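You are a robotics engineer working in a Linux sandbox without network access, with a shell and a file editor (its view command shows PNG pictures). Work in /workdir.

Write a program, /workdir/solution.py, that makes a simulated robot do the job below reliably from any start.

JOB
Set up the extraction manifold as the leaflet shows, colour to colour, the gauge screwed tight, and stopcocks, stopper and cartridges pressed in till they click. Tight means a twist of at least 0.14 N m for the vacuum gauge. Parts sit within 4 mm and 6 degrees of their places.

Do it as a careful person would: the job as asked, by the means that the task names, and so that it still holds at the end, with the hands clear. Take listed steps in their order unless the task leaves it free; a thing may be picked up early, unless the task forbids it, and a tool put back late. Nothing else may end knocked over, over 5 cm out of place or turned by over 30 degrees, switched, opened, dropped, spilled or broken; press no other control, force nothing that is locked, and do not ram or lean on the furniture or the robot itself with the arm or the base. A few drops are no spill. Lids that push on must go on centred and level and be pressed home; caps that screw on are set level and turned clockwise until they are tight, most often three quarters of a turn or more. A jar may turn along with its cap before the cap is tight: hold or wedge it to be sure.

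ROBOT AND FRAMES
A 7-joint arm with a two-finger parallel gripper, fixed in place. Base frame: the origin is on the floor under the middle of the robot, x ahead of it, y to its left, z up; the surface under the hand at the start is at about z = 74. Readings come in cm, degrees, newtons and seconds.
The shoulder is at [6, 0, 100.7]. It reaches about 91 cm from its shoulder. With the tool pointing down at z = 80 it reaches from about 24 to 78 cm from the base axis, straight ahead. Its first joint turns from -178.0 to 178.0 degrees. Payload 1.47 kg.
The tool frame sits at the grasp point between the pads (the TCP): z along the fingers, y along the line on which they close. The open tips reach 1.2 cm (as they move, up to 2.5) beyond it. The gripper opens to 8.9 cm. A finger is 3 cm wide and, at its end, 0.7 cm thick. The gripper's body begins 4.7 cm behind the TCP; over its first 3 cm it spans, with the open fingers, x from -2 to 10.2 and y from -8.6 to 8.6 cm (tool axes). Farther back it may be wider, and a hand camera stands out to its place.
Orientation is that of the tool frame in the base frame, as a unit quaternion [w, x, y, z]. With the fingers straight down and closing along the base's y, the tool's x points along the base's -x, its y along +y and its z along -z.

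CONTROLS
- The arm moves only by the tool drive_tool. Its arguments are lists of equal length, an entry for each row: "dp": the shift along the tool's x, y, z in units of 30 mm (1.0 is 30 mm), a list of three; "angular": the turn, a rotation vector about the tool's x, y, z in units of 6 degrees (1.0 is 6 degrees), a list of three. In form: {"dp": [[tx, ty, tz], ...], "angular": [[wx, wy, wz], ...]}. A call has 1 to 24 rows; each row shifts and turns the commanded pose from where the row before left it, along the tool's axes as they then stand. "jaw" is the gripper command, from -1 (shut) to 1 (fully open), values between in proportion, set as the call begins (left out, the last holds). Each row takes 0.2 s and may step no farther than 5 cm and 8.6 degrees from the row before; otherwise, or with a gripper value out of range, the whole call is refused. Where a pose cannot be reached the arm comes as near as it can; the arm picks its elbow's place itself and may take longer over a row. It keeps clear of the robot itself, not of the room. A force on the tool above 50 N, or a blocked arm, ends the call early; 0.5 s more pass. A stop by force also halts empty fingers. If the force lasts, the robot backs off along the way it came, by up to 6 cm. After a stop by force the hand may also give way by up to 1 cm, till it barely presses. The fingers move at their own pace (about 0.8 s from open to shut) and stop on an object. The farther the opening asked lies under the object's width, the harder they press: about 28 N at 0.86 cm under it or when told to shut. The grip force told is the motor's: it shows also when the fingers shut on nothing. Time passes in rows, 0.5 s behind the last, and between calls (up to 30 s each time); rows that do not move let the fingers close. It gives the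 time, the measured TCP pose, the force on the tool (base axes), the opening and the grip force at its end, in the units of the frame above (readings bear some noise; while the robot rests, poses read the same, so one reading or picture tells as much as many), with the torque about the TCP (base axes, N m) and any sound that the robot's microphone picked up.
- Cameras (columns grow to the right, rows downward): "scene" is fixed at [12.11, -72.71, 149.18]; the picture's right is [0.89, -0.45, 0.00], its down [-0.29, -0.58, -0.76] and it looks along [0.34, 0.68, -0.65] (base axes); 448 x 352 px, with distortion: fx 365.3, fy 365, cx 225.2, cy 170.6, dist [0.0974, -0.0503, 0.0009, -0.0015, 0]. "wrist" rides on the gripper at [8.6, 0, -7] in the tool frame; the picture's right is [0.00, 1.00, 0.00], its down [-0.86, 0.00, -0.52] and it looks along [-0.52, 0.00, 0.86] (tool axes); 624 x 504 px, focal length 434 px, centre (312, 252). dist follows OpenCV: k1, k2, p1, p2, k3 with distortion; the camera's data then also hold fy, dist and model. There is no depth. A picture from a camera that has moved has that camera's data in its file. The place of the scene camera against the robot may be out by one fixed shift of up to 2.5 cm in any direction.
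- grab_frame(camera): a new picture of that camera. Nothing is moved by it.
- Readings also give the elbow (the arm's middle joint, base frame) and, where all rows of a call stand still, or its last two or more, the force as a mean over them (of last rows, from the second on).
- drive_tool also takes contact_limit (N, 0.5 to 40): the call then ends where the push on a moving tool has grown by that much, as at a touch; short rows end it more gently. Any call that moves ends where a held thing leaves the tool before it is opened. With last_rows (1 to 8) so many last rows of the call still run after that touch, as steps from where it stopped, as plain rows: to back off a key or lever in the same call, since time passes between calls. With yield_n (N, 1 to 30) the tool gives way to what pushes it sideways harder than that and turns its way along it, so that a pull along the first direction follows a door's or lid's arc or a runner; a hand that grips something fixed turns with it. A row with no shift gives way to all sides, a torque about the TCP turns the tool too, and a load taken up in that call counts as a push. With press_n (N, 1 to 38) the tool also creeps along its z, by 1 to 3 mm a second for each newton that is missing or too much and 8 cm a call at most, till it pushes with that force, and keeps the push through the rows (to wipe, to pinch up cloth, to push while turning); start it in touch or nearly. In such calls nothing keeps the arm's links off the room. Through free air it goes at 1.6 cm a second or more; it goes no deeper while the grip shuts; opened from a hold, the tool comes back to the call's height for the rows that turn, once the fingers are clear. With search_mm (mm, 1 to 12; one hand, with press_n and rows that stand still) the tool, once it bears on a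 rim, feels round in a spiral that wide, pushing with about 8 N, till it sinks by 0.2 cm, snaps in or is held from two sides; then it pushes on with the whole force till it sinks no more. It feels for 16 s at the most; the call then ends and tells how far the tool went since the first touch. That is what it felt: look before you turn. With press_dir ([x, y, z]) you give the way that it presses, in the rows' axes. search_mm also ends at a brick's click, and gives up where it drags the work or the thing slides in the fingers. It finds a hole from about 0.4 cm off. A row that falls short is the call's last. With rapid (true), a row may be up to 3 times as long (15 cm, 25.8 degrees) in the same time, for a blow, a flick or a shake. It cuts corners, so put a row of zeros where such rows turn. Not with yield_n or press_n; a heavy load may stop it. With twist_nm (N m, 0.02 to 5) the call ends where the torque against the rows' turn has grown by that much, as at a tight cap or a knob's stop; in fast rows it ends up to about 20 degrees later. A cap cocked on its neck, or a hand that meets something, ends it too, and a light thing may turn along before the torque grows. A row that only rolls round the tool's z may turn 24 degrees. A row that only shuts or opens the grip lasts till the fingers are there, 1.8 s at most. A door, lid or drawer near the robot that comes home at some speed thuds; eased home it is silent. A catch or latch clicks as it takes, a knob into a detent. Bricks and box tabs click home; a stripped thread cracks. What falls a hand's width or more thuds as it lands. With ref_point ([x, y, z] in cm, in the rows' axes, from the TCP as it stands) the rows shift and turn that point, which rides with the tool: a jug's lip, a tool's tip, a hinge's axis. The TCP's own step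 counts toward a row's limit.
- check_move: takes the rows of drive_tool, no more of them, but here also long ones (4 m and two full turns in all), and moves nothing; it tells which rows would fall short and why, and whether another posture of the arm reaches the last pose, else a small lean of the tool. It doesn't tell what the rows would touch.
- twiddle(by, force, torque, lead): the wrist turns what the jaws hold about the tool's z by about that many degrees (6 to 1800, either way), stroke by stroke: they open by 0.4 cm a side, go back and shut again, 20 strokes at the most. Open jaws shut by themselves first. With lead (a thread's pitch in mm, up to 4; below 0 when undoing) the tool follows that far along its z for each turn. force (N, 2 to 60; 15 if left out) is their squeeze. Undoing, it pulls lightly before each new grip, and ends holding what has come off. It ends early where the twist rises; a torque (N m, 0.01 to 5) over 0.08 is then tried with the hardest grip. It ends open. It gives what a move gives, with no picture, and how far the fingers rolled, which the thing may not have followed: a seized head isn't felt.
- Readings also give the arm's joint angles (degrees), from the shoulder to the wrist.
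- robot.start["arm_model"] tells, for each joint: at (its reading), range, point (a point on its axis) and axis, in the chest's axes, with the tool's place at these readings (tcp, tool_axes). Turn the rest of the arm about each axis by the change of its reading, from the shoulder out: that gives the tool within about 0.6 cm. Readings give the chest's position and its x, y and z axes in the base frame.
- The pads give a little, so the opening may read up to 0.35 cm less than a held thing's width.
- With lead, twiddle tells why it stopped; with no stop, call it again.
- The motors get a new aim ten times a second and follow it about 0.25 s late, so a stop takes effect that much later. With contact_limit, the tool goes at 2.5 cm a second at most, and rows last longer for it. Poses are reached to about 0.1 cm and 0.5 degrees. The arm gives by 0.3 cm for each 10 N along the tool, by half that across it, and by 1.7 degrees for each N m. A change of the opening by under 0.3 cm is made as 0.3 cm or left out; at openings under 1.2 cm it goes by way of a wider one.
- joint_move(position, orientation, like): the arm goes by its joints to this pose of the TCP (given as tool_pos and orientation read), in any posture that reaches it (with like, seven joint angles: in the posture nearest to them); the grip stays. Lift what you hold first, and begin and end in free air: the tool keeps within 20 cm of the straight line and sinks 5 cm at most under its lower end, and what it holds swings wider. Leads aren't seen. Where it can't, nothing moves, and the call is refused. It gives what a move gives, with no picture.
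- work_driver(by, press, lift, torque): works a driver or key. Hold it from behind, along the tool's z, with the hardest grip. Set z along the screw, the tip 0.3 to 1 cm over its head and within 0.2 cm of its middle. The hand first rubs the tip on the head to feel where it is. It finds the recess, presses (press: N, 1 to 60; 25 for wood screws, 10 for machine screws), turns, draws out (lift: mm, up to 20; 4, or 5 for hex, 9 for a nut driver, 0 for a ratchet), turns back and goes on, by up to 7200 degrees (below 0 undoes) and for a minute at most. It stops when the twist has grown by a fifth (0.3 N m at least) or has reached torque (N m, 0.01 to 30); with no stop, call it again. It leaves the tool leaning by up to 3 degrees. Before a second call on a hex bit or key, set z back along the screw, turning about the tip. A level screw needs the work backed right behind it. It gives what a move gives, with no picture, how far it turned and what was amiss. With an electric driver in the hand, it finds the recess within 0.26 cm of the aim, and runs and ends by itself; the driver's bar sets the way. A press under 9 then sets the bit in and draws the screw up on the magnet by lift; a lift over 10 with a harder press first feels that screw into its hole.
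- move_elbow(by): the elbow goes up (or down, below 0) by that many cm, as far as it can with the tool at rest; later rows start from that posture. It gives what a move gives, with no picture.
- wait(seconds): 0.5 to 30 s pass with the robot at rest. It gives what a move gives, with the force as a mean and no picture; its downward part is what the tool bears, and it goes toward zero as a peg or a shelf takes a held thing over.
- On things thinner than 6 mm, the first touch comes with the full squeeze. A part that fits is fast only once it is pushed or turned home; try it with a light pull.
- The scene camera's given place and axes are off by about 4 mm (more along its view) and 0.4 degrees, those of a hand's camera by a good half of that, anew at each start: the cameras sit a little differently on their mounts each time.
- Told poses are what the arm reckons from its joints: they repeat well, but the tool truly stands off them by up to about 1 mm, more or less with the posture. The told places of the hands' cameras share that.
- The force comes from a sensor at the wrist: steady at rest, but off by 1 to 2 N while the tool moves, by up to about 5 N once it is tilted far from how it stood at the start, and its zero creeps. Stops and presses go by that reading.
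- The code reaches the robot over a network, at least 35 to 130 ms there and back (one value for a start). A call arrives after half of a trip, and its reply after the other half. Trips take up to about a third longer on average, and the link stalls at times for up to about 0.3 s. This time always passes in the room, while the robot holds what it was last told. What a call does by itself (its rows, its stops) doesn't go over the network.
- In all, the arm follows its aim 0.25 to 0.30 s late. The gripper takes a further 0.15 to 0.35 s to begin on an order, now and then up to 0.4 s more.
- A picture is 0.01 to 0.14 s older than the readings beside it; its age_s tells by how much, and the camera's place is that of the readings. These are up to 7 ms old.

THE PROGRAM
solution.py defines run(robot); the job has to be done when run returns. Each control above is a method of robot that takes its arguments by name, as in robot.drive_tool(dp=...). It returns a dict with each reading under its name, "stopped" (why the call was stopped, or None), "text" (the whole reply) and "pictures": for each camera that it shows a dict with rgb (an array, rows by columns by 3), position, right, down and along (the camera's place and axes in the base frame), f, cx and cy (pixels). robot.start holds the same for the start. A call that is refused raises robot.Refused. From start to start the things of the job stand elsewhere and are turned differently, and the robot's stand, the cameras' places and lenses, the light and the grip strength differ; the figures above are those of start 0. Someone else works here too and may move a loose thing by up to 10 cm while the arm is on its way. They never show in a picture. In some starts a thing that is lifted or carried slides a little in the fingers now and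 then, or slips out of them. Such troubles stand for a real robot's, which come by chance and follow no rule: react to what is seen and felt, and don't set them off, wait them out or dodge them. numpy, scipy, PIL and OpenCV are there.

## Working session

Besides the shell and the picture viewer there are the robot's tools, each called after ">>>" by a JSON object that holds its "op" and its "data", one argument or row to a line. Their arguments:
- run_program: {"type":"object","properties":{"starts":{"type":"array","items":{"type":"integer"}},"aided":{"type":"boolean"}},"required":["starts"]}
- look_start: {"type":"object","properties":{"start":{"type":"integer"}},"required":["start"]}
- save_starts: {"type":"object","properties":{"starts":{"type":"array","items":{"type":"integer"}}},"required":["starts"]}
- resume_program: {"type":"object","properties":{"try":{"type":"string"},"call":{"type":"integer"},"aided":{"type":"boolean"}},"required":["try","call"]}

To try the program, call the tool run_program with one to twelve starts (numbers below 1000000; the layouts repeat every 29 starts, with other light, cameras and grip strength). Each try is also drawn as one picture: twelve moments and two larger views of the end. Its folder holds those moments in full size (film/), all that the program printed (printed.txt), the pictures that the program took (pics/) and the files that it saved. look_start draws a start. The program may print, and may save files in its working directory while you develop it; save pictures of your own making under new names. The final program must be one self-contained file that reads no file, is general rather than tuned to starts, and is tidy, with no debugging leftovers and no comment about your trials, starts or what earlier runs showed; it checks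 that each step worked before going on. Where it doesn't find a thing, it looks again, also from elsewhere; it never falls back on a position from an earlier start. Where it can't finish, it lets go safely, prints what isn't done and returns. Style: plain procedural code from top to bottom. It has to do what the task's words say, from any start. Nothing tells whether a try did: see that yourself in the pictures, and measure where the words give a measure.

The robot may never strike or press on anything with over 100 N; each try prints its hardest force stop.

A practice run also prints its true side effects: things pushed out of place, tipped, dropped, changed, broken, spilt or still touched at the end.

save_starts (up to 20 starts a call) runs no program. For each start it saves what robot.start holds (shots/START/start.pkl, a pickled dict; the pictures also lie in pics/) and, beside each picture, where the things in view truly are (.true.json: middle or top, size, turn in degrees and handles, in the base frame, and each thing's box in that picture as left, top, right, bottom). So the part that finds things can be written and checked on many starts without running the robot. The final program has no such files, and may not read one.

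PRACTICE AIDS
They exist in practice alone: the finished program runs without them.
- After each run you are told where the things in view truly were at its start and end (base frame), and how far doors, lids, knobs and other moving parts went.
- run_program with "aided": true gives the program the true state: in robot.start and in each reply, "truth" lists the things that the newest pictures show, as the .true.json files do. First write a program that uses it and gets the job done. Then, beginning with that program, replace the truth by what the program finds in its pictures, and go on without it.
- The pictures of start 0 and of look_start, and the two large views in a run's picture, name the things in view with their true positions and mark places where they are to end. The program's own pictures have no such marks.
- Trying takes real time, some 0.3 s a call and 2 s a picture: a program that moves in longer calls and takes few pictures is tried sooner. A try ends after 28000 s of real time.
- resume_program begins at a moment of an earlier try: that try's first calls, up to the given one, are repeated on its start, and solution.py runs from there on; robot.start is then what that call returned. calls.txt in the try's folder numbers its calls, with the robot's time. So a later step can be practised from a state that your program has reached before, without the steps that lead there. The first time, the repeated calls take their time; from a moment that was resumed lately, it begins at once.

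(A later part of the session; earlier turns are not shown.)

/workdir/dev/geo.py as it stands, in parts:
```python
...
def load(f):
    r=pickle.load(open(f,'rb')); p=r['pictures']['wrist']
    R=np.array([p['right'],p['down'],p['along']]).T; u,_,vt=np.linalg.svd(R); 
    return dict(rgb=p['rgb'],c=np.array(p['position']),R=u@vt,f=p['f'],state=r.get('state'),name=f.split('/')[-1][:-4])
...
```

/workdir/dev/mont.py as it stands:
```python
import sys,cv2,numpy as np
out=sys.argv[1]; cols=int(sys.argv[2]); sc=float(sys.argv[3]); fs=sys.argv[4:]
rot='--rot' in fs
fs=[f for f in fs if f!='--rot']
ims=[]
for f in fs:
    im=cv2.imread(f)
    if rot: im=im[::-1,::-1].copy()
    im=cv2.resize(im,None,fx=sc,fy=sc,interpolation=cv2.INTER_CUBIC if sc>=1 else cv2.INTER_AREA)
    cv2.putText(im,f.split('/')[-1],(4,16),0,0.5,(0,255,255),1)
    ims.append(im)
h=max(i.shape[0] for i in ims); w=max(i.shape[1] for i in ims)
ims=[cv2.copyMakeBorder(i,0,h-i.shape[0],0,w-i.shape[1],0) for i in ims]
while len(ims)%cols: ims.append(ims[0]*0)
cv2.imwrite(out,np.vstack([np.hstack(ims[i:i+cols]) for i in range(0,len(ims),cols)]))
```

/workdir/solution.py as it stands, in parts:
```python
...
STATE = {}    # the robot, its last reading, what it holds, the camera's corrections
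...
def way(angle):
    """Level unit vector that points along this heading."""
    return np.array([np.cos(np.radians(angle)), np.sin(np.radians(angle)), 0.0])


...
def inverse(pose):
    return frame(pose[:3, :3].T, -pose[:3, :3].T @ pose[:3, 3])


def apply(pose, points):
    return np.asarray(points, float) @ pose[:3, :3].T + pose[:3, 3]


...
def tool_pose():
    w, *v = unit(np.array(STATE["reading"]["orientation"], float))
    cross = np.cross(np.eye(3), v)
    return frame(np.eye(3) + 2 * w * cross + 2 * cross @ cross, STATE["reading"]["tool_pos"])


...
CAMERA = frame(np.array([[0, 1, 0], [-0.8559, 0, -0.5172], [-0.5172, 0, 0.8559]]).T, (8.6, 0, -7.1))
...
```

View /workdir/v/a.png

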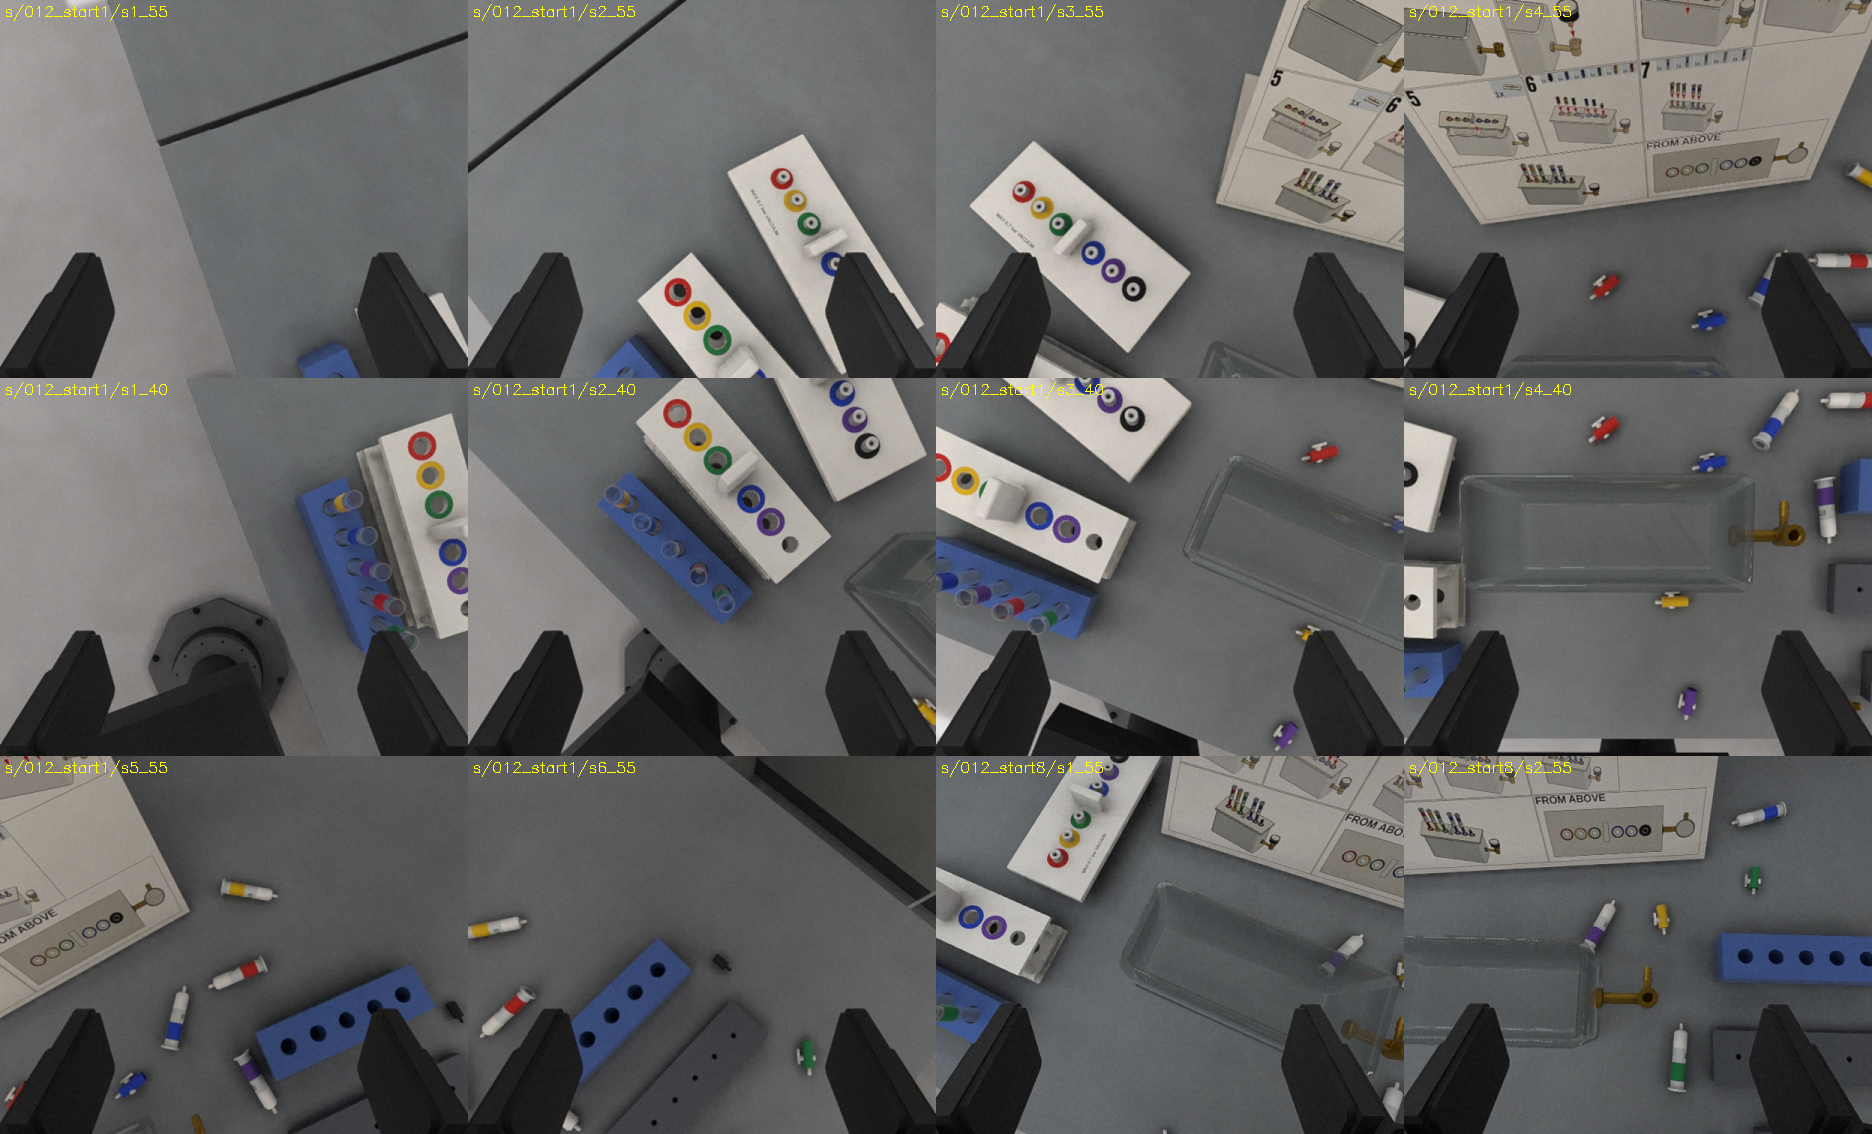

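```bash
cd /workdir && ls runs/012_start1/pics | head -5; cat > /tmp/t.py <<'E'
import pickle,glob,json,numpy as np
seen={}
for f in glob.glob('runs/01[01]_start0/*.pkl')+glob.glob('runs/00[789]_start0/*.pkl'):
    d=pickle.load(open(f,'rb'))
    for t in d.get('truth',[]): seen[t['name']]=t
for k,t in seen.items():
    if not any(c in k for c in('red','green','blue','yellow')): print(t)
E
python /tmp/t.py; cat > dev/truth.py <<'E'
import json,glob
def truth(i):
    return {t['name']:t for f in glob.glob(f'/workdir/shots/{i}/pics/*.true.json') for t in json.load(open(f))['things']}
E
cat > /tmp/t2.py <<'E'
import pickle,glob,sys
sys.path.insert(0,'dev'); from truth import truth
exec(open('solution.py').read())
import collections
C=collections.defaultdict(list)
for s in range(12):
  T=truth(s); tl=[]
  for f in sorted(glob.glob(f'runs/012_start{s}/s*.pkl')):
    d=pickle.load(open(f,'rb')); STATE['reading']=d['reading']; cam=tool_pose()@CAMERA; im=cv2.GaussianBlur(d['picture']['rgb'],(0,0),0.8).astype(float)
    def px(P):
        q=apply(inverse(cam),P); u=q[:2]/q[2]*434.1+[311.5,251.5]
        return im[int(u[1]+.5),int(u[0]+.5)] if 5<u[0]<618 and 5<u[1]<330 else None
    tl.append((int(np.median(im[:330].mean(2))),int(np.median(im[420:470,60:100]))))
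    for k,t in T.items():
        c=np.array(t['centre']); col=k.split()[0]
        if 'cock' in k: P=c-way(t['yaw']+90)*0.9
        elif 'cartr' in k: P=c-way(t['yaw'])*1.6
        elif 'tube' in k: P=c+Z*3
        else: continue
        v=px(P)
        if v is not None: C[k].append(v)
  print(s,tl)
for k in sorted(C):
    v=np.array(C[k],np.float32)/255; h=cv2.cvtColor(v[None],cv2.COLOR_RGB2HSV)[0]; h[:,0]=(h[:,0]+30)%360-30; print(k,len(v),[np.percentile(h[:,j],[10,50,90]).round(2 if j else 0).tolist() for j in range(3)])
E
python /tmp/t2.py
```

```text
000_scene.json
000_scene.png
000_wrist.json
000_wrist.png
003_wrist.json
{'name': 'collection rack', 'centre': [56.8, 17.0, 80.4], 'size': [21.6, 7.6, 11.3], 'yaw': -94.0, 'tilt': 0, 'foot_top_z': [74.8, 86.1]}
{'name': 'manifold lid', 'centre': [56.7, 16.8, 87.3], 'size': [24.5, 10.5, 6.6], 'yaw': -95.0, 'tilt': 0, 'foot_top_z': [84.0, 90.6]}
{'name': 'purple collection tube', 'centre': [39.5, 49.2, 79.5], 'size': [1.6, 1.6, 10.0], 'yaw': -95.0, 'tilt': 0, 'foot_top_z': [74.5, 84.5]}
{'name': 'purple stopcock', 'centre': [73.5, -2.4, 74.5], 'size': [1.2, 2.0, 3.8], 'yaw': -120.0, 'tilt': 90, 'foot_top_z': [73.7, 75.4]}
{'name': 'purple extraction cartridge', 'centre': [51.0, -0.5, 74.9], 'size': [2.1, 2.1, 7.4], 'yaw': 107.0, 'tilt': 87, 'foot_top_z': [73.7, 76.1]}
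{'name': 'blanking stopper', 'centre': [35.4, 0.1, 74.6], 'size': [1.2, 1.2, 2.7], 'yaw': 152.0, 'tilt': 90, 'foot_top_z': [74.0, 75.2]}
{'name': 'vacuum gauge', 'centre': [55.4, -0.3, 83.3], 'size': [4.2, 4.2, 4.7], 'yaw': -73.0, 'tilt': 0, 'foot_top_z': [80.9, 85.6]}
{'name': 'stopcock stand', 'centre': [51.0, -18.5, 74.8], 'size': [21.8, 5.8, 1.6], 'yaw': -90.0, 'tilt': 0, 'foot_top_z': [74.0, 75.6]}
{'name': 'gauge stand', 'centre': [40.5, -15.0, 74.9], 'size': [5.7, 5.7, 1.9], 'yaw': -90.0, 'tilt': 0, 'foot_top_z': [74.0, 75.9]}
{'name': 'cartridge stand', 'centre': [62.5, -18.5, 75.7], 'size': [19.8, 5.4, 3.5], 'yaw': -90.0, 'tilt': 0, 'foot_top_z': [74.0, 77.5]}
{'name': 'vacuum tank', 'centre': [56.5, 13.6, 80.4], 'size': [30.0, 9.5, 12.8], 'yaw': -95.0, 'tilt': 0, 'foot_top_z': [74.0, 86.8]}
{'name': 'leaflet', 'centre': [91.4, 12.7, 87.3], 'size': [42.0, 19.3, 26.5], 'yaw': -94.0, 'tilt': 0, 'foot_top_z': [74.0, 100.5]}
{'name': 'collection tube stand', 'centre': [39.5, 49.2, 76.0], 'size': [18.6, 5.0, 4.0], 'yaw': -95.0, 'tilt': 0, 'foot_top_z': [74.0, 78.0]}
0 [(102, 24), (115, 28), (105, 25), (104, 29), (85, 23), (86, 27), (77, 22), (80, 23), (88, 27), (78, 21), (87, 31), (86, 35)]
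1 [(138, 27), (142, 31), (127, 27), (110, 32), (105, 25), (118, 37), (97, 28), (114, 31), (93, 25), (131, 24), (84, 22), (88, 25)]
2 [(102, 29), (81, 28), (81, 24), (95, 27), (79, 26), (91, 26), (85, 31), (86, 34), (87, 36), (71, 38)]
3 [(137, 30), (140, 33), (118, 25), (104, 30), (97, 28), (105, 33), (82, 26), (101, 30), (86, 25), (117, 25), (91, 27), (89, 27)]
4 [(116, 25), (122, 29), (103, 24), (98, 25), (94, 29), (83, 25), (84, 23), (86, 23), (79, 22), (87, 23), (94, 31), (90, 34)]
5 [(148, 27), (141, 29), (132, 26), (114, 28), (85, 22), (104, 27), (84, 23), (109, 27), (82, 21), (102, 22), (86, 20)]
6 [(100, 24), (99, 22), (90, 21), (88, 21), (79, 17), (86, 19), (87, 20), (79, 17), (88, 21), (75, 20)]
7 [(128, 30), (149, 37), (126, 31), (106, 35), (101, 33), (103, 36), (93, 32), (103, 32), (101, 32), (106, 30), (101, 32)]
8 [(117, 24), (116, 28), (100, 20), (99, 22), (94, 20), (89, 19), (95, 23), (89, 22), (99, 27), (81, 24)]
9 [(105, 25), (114, 28), (107, 26), (90, 29), (83, 25), (84, 27), (82, 24), (87, 26), (75, 20), (95, 25), (86, 28), (94, 35)]
10 [(146, 28), (157, 33), (132, 29), (113, 29), (102, 27), (119, 30), (94, 24), (112, 27), (97, 25), (126, 25), (96, 26), (97, 30)]
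11 [(115, 37), (86, 35), (84, 34), (91, 42), (83, 31), (87, 35), (86, 29), (95, 31), (79, 28), (91, 31)]
blue collection tube 22 [[196.0, 222.0, 229.0], [0.05, 0.18, 0.46], [0.35, 0.4, 0.45]]
blue extraction cartridge 18 [[228.0, 228.0, 229.0], [0.68, 0.75, 0.81], [0.43, 0.52, 0.59]]
blue stopcock 18 [[228.0, 229.0, 234.0], [0.14, 0.73, 0.76], [0.24, 0.48, 0.55]]
green collection tube 21 [[72.0, 212.0, 224.0], [0.06, 0.19, 0.46], [0.3, 0.36, 0.45]]
green extraction cartridge 22 [[131.0, 135.0, 140.0], [0.62, 0.65, 0.68], [0.32, 0.38, 0.43]]
green stopcock 22 [[127.0, 134.0, 140.0], [0.55, 0.63, 0.68], [0.29, 0.36, 0.41]]
purple collection tube 22 [[181.0, 222.0, 229.0], [0.06, 0.21, 0.44], [0.33, 0.38, 0.44]]
purple extraction cartridge 2 [[278.0, 278.0, 279.0], [0.5, 0.5, 0.5], [0.37, 0.37, 0.37]]
purple stopcock 18 [[265.0, 270.0, 279.0], [0.4, 0.51, 0.56], [0.29, 0.37, 0.4]]
red collection tube 23 [[-18.0, 219.0, 245.0], [0.07, 0.18, 0.32], [0.27, 0.39, 0.48]]
red extraction cartridge 21 [[2.0, 4.0, 180.0], [0.08, 0.81, 0.84], [0.29, 0.59, 0.64]]
red stopcock 20 [[2.0, 4.0, 6.0], [0.43, 0.78, 0.84], [0.41, 0.53, 0.62]]
yellow collection tube 17 [[40.0, 213.0, 230.0], [0.04, 0.19, 0.48], [0.34, 0.4, 0.46]]
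yellow extraction cartridge 22 [[41.0, 45.0, 46.0], [0.28, 0.88, 0.91], [0.56, 0.65, 0.75]]
yellow stopcock 18 [[41.0, 44.0, 46.0], [0.76, 0.88, 0.92], [0.46, 0.63, 0.71]]
```

```bash
cd /workdir && ls runs/002_start1 runs/003_start0 runs/004_start0 | grep -v pkl | tr '\n' ' '; ls runs/005_start0 | grep -v pkl | tr '\n' ' '; cat > /tmp/t.py <<'E'
import cv2,numpy as np,glob
ims=[]
for i,(x,y) in {1:(215,205),7:(0,0)}.items():
    pass
im=cv2.imread('shots/1/pics/000_scene.png')[185:230,190:245]; ims.append(cv2.resize(im,None,fx=8,fy=8,interpolation=cv2.INTER_CUBIC))
im=cv2.imread('shots/7/pics/000_scene.png')[110:155,290:345]; ims.append(cv2.resize(im,None,fx=8,fy=8,interpolation=cv2.INTER_CUBIC))
cv2.imwrite('v/b.png',np.hstack(ims))
E
python /tmp/t.py; python dev/mont.py v/a.png 4 0.7 v/b.png runs/005_start0/g_*.png runs/006_start0/yel_stand.png runs/004_start0/port1{1,2}.png runs/004_start0/tank6.png
```

```text
runs/002_start1: pics  runs/003_start0: calls.txt film film.png gauge.png holders.png leaf0.png leaf1.png leaf2.png leaf3.png leaf4.png lid.png pics port.png printed.txt rack.png sc.png solution.py tank.png tubes.png  runs/004_start0: calls.txt f_0.png f_1.2.png f_2.png f_4.png f_6.png f_8.9.png film film.png g_back_0.png g_back_3.png g_back_8.9.png g_front_0.png g_front_3.png g_front_8.9.png g_side_0.png g_side_3.png g_side_8.9.png hold0.png hold1.png hold2.png hold3.png lid21.png pics port11.png port12.png port13.png port14.png printed.txt rack15.png rack16.png rack17.png rack18.png solution.py tank10.png tank5.png tank6.png tank7.png tank8.png tubes25.png tubes26.png tubes27.png tubes28.png calls.txt film film.png g_done.png g_in.png g_over.png g_pre.png g_set.png l_0.png l_1.png l_2.png l_3.png l_in.png l_pre.png pics printed.txt r_done.png r_in.png r_over.png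 solution.py t_done-2.5.png t_done-8.5.png t_done2.5.png t_in-2.5.png t_in-8.5.png t_in2.5.png t_over-2.5.png t_over-8.5.png t_over2.5.png 
```

View /workdir/v/a.png

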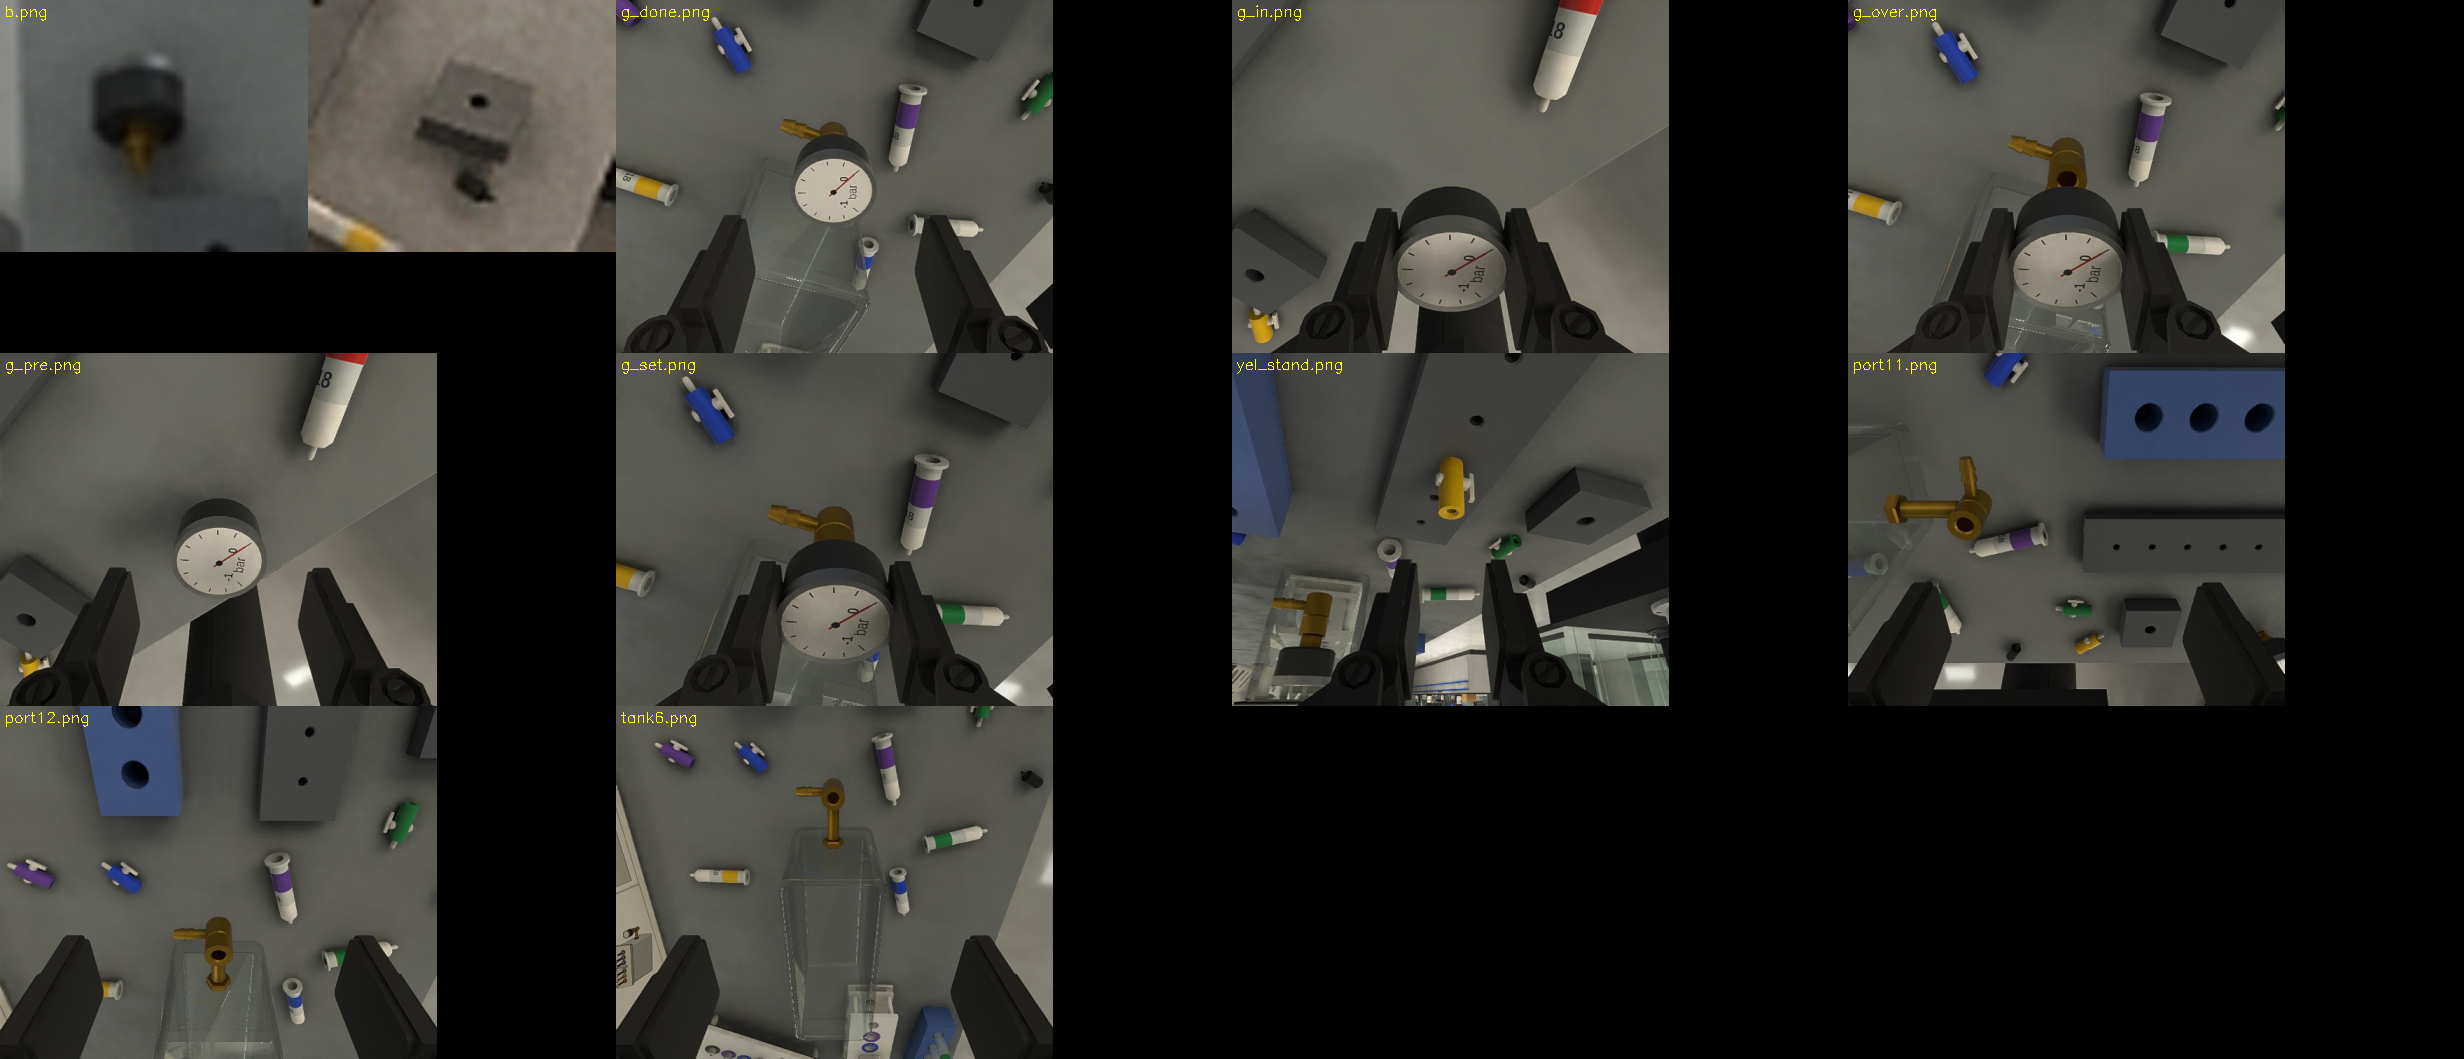

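```bash
cd /workdir && ls && cat src/a_base.py && cat /tmp/survey_tail.py
```

```text
dev
pics
runs
shots
solution.py
src
start0
v
"""Set up the extraction manifold: gauge, rack, tubes, lid, stopper, stopcocks, cartridges.

Lengths are in cm, angles in degrees, poses are 4x4 matrices in the base frame.
"""
import itertools
import pickle  #DBG

import cv2
import numpy as np
from scipy.ndimage import gaussian_filter1d, map_coordinates

TABLE = 74.0
X, Y, Z = np.eye(3)

STATE = {}    # the robot, its last reading, what it holds, the camera's corrections
ARM = {}      # the arm's kinematic model
THINGS = {}   # name -> pose, as last seen
DONE = set()  # names of the parts that are in their final places


# ---------------------------------------------------------------- geometry

def unit(v):
    return v / np.maximum(np.linalg.norm(v, axis=-1, keepdims=True), 1e-9)


def way(angle):
    """Level unit vector that points along this heading."""
    return np.array([np.cos(np.radians(angle)), np.sin(np.radians(angle)), 0.0])


def heading(v):
    return np.degrees(np.arctan2(v[1], v[0]))


def wrap(angle):
    return (angle + 180.0) % 360.0 - 180.0


def frame(rotation=np.eye(3), origin=(0, 0, 0)):
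    pose = np.eye(4)
    pose[:3, :3], pose[:3, 3] = rotation, origin
    return pose


def turn(axis, angle):
    return frame(cv2.Rodrigues(np.radians(angle) * np.asarray(axis, float))[0])


def shift(v):
    return frame(origin=v)


def inverse(pose):
    return frame(pose[:3, :3].T, -pose[:3, :3].T @ pose[:3, 3])


def apply(pose, points):
    return np.asarray(points, float) @ pose[:3, :3].T + pose[:3, 3]


def turn_between(a, b):
    """Rotation vector from pose a to pose b, in a's axes and in degrees."""
    return np.degrees(cv2.Rodrigues(a[:3, :3].T @ b[:3, :3])[0].ravel())


def apart(a, b):
    return np.linalg.norm(a[:3, 3] - b[:3, 3])


def level(origin, angle):
    """Upright pose whose x axis points along this heading."""
    return shift(origin) @ turn(Z, angle)


def hand(angle, pitch=0.0, roll=0.0):
    """Tool orientation: camera side along this heading; pitch leans the fingers that way."""
    return turn(Z, angle) @ turn(X, 180 + roll) @ turn(Y, pitch)


def bearing(point):
    """Heading and distance of a point from the arm's first axis."""
    v = point[:2] - ARM["points"][0, :2]
    return heading(v), np.hypot(*v)


# ---------------------------------------------------------------- kinematics

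def load_arm(start):
    model = start["arm_model"]
    chest = frame(np.array(start["chest axes"]).T, start["chest position"])
    axes = unit(np.array(model["axis"]) @ chest[:3, :3].T)
    cross = np.array([np.cross(np.eye(3), axis) for axis in axes])
    ARM.update(zero=np.radians(model["at"]), limits=np.radians(model["range"]),
               points=apply(chest, model["point"]), axes=axes, cross=cross, cross2=cross @ cross,
               tool=chest @ frame(np.array(model["tool_axes"]).T, model["tcp"]))


def forward(joints):
    """Tool pose, and a point on and the direction of each joint's axis."""
    change = (joints - ARM["zero"])[:, None, None]
    turns = np.eye(3) + np.sin(change) * ARM["cross"] + (1 - np.cos(change)) * ARM["cross2"]
    rotation, offset = np.eye(3), np.zeros(3)
    points, axes = np.empty((7, 3)), np.empty((7, 3))
    for i in range(7):
        points[i] = rotation @ ARM["points"][i] + offset
        axes[i] = rotation @ ARM["axes"][i]
        rotation = rotation @ turns[i]
        offset = points[i] - rotation @ ARM["points"][i]
    return frame(rotation, offset) @ ARM["tool"], points, axes


def solve(pose, joints):
    """Joint angles near these that reach the pose with the elbow up, or None."""
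    margin = np.radians([8, 8, 8, 5, 12, 8, 18])
    low, high = ARM["limits"][:, 0] + margin, ARM["limits"][:, 1] - margin
    low[3] = np.radians(24)
    for i in range(36):
        tool, points, axes = forward(joints)
        error = np.r_[(pose[:3, 3] - tool[:3, 3]) / 30,
                      cv2.Rodrigues(pose[:3, :3] @ tool[:3, :3].T)[0].ravel()]
        jacobian = np.vstack([np.cross(axes, tool[:3, 3] - points).T / 30, axes.T])
        back = jacobian.T @ np.linalg.inv(jacobian @ jacobian.T + 1e-4 * np.eye(6))
        pull = np.zeros(7)
        pull[2] = -0.7 * joints[2] * (i < 24)
        step = back @ (error - jacobian @ pull) + pull
        if np.abs(step).max() < 4e-3:
            break
        joints = np.clip(joints + step * min(1.0, 0.5 / np.abs(step).max()), low, high)
    return joints if np.linalg.norm(error) < 5e-3 and abs(joints[2]) < 0.5 else None


def posture(pose):
    """The plain elbow-up posture for a pose, or None where it is out of reach."""
    wrist = apply(pose, [0, 0, -25])
    if not 26 < np.linalg.norm(wrist - ARM["points"][1]) < 74 or bearing(wrist)[1] < 21:
        return None
    angle = bearing(wrist)[0]
    roll = wrap(angle - heading(pose[:3, 0] + pose[:3, 2] * pose[2, 0]))
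    found = [solve(pose, np.radians([angle, 10, 0, 85, 0, 70, np.clip(roll, -150, 150)]))]
    if pose[:3, 2] @ way(angle) > 0.2:
        found.append(solve(pose, np.radians([angle, 30, 0, 120, 0, -50, np.clip(roll, -90, 90)])))
    found = [joints for joints in found if joints is not None]
    return min(found, key=lambda joints: abs(joints[4]) + 0.6 * abs(joints[6]), default=None)


def tool_pose():
    w, *v = unit(np.array(STATE["reading"]["orientation"], float))
    cross = np.cross(np.eye(3), v)
    return frame(np.eye(3) + 2 * w * cross + 2 * cross @ cross, STATE["reading"]["tool_pos"])


def joint_angles():
    return np.radians(STATE["reading"]["joint angles"])


def quaternion(pose):
    vector = cv2.Rodrigues(pose[:3, :3].copy())[0].ravel()
    half = np.linalg.norm(vector) / 2
    return [float(np.cos(half))] + (unit(vector) * np.sin(half)).tolist()


CAMERA = frame(np.array([[0, 1, 0], [-0.8559, 0, -0.5172], [-0.5172, 0, 0.8559]]).T, (8.6, 0, -7.1))
def jm(pose):
    q=posture(pose); assert q is not None
    STATE['reading']=STATE['robot'].joint_move(position=pose[:3,3].tolist(),orientation=quaternion(pose),like=np.degrees(q).tolist())
def snap(name):
    p=STATE['robot'].grab_frame(camera='wrist')['pictures']['wrist']
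    pickle.dump(dict(picture=p,reading={k:v for k,v in STATE['reading'].items() if k not in('pictures','truth')}),open(name+'.pkl','wb'))
    pose=tool_pose(); cam=frame(np.array([p['right'],p['down'],p['along']]).T,p['position'])
    return inverse(pose)@cam
def station(az,r,z,tilt):
    R=hand(az,31.1+tilt); eye=ARM['points'][0]*[1,1,0]+way(az)*r+Z*z
    return shift(eye-apply(R,CAMERA[:3,3]))@R
def run(robot):
    STATE.update(robot=robot,reading=robot.start); load_arm(robot.start)
    bench=[t['yaw']+90 for t in robot.start['truth'] if 'tube' in t['name']][0]
    for i,az in enumerate(np.arange(92,bench-55,-23)):
        for k,(r,z,tilt) in enumerate([(40,113,-4),(55,115,14)][::(-1)**i]):
            try: jm(station(az,r,z,tilt))
            except robot.Refused as e: print('refused',az,r,e); continue
            STATE['reading']=robot.drive_tool(dp=[[0,0,0]],angular=[[0,0,0]])
            m=snap(f's{i}_{r}')
    print(m[:3,3].round(2),STATE['reading']['t'])
```

```bash
cd /workdir && ls dev runs shots | head -100 && cat dev/sv.py dev/truth.py dev/mont.py && ls runs/012_start0
```

```text
dev:
base0.py
cal1.py
d0.npy
exp0.py
geo.py
kin0.py
m1.py
m2.py
m3.py
mont.py
sv.py
truth.py

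runs:
002_start1
003_start0
004_start0
005_start0
006_start0
007_start0
008_start0
009_start0
010_start0
011_start0
012_start0
012_start1
012_start10
012_start11
012_start2
012_start3
012_start4
012_start5
012_start6
012_start7
012_start8
012_start9

shots:
0
1
10
11
12
13
14
2
3
4
5
6
7
8
9
import sys,glob,pickle,cv2,numpy as np
ims=[]
sc=float(sys.argv[1]); cols=int(sys.argv[2])
for f in sys.argv[3:]:
    im=pickle.load(open(f,'rb'))['picture']['rgb'][:,:,::-1]; im=cv2.resize(im,None,fx=sc,fy=sc,interpolation=cv2.INTER_AREA if sc<1 else cv2.INTER_CUBIC); cv2.putText(im,f[-22:-4],(4,16),0,0.5,(0,255,255),1); ims.append(im)
while len(ims)%cols: ims.append(ims[0]*0)
cv2.imwrite('/workdir/v/a.png',np.vstack([np.hstack(ims[i:i+cols]) for i in range(0,len(ims),cols)]))
import json,glob
def truth(i):
    return {t['name']:t for f in glob.glob(f'/workdir/shots/{i}/pics/*.true.json') for t in json.load(open(f))['things']}
import sys,cv2,numpy as np
out=sys.argv[1]; cols=int(sys.argv[2]); sc=float(sys.argv[3]); fs=sys.argv[4:]
rot='--rot' in fs
fs=[f for f in fs if f!='--rot']
ims=[]
for f in fs:
    im=cv2.imread(f)
    if rot: im=im[::-1,::-1].copy()
    im=cv2.resize(im,None,fx=sc,fy=sc,interpolation=cv2.INTER_CUBIC if sc>=1 else cv2.INTER_AREA)
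    cv2.putText(im,f.split('/')[-1],(4,16),0,0.5,(0,255,255),1)
    ims.append(im)
h=max(i.shape[0] for i in ims); w=max(i.shape[1] for i in ims)
ims=[cv2.copyMakeBorder(i,0,h-i.shape[0],0,w-i.shape[1],0) for i in ims]
while len(ims)%cols: ims.append(ims[0]*0)
cv2.imwrite(out,np.vstack([np.hstack(ims[i:i+cols]) for i in range(0,len(ims),cols)]))
calls.txt
film
film.png
pics
printed.txt
s0_40.pkl
s0_55.pkl
s1_40.pkl
s1_55.pkl
s2_40.pkl
s2_55.pkl
s3_40.pkl
s3_55.pkl
s4_40.pkl
s4_55.pkl
s5_55.pkl
s6_55.pkl
solution.py
```

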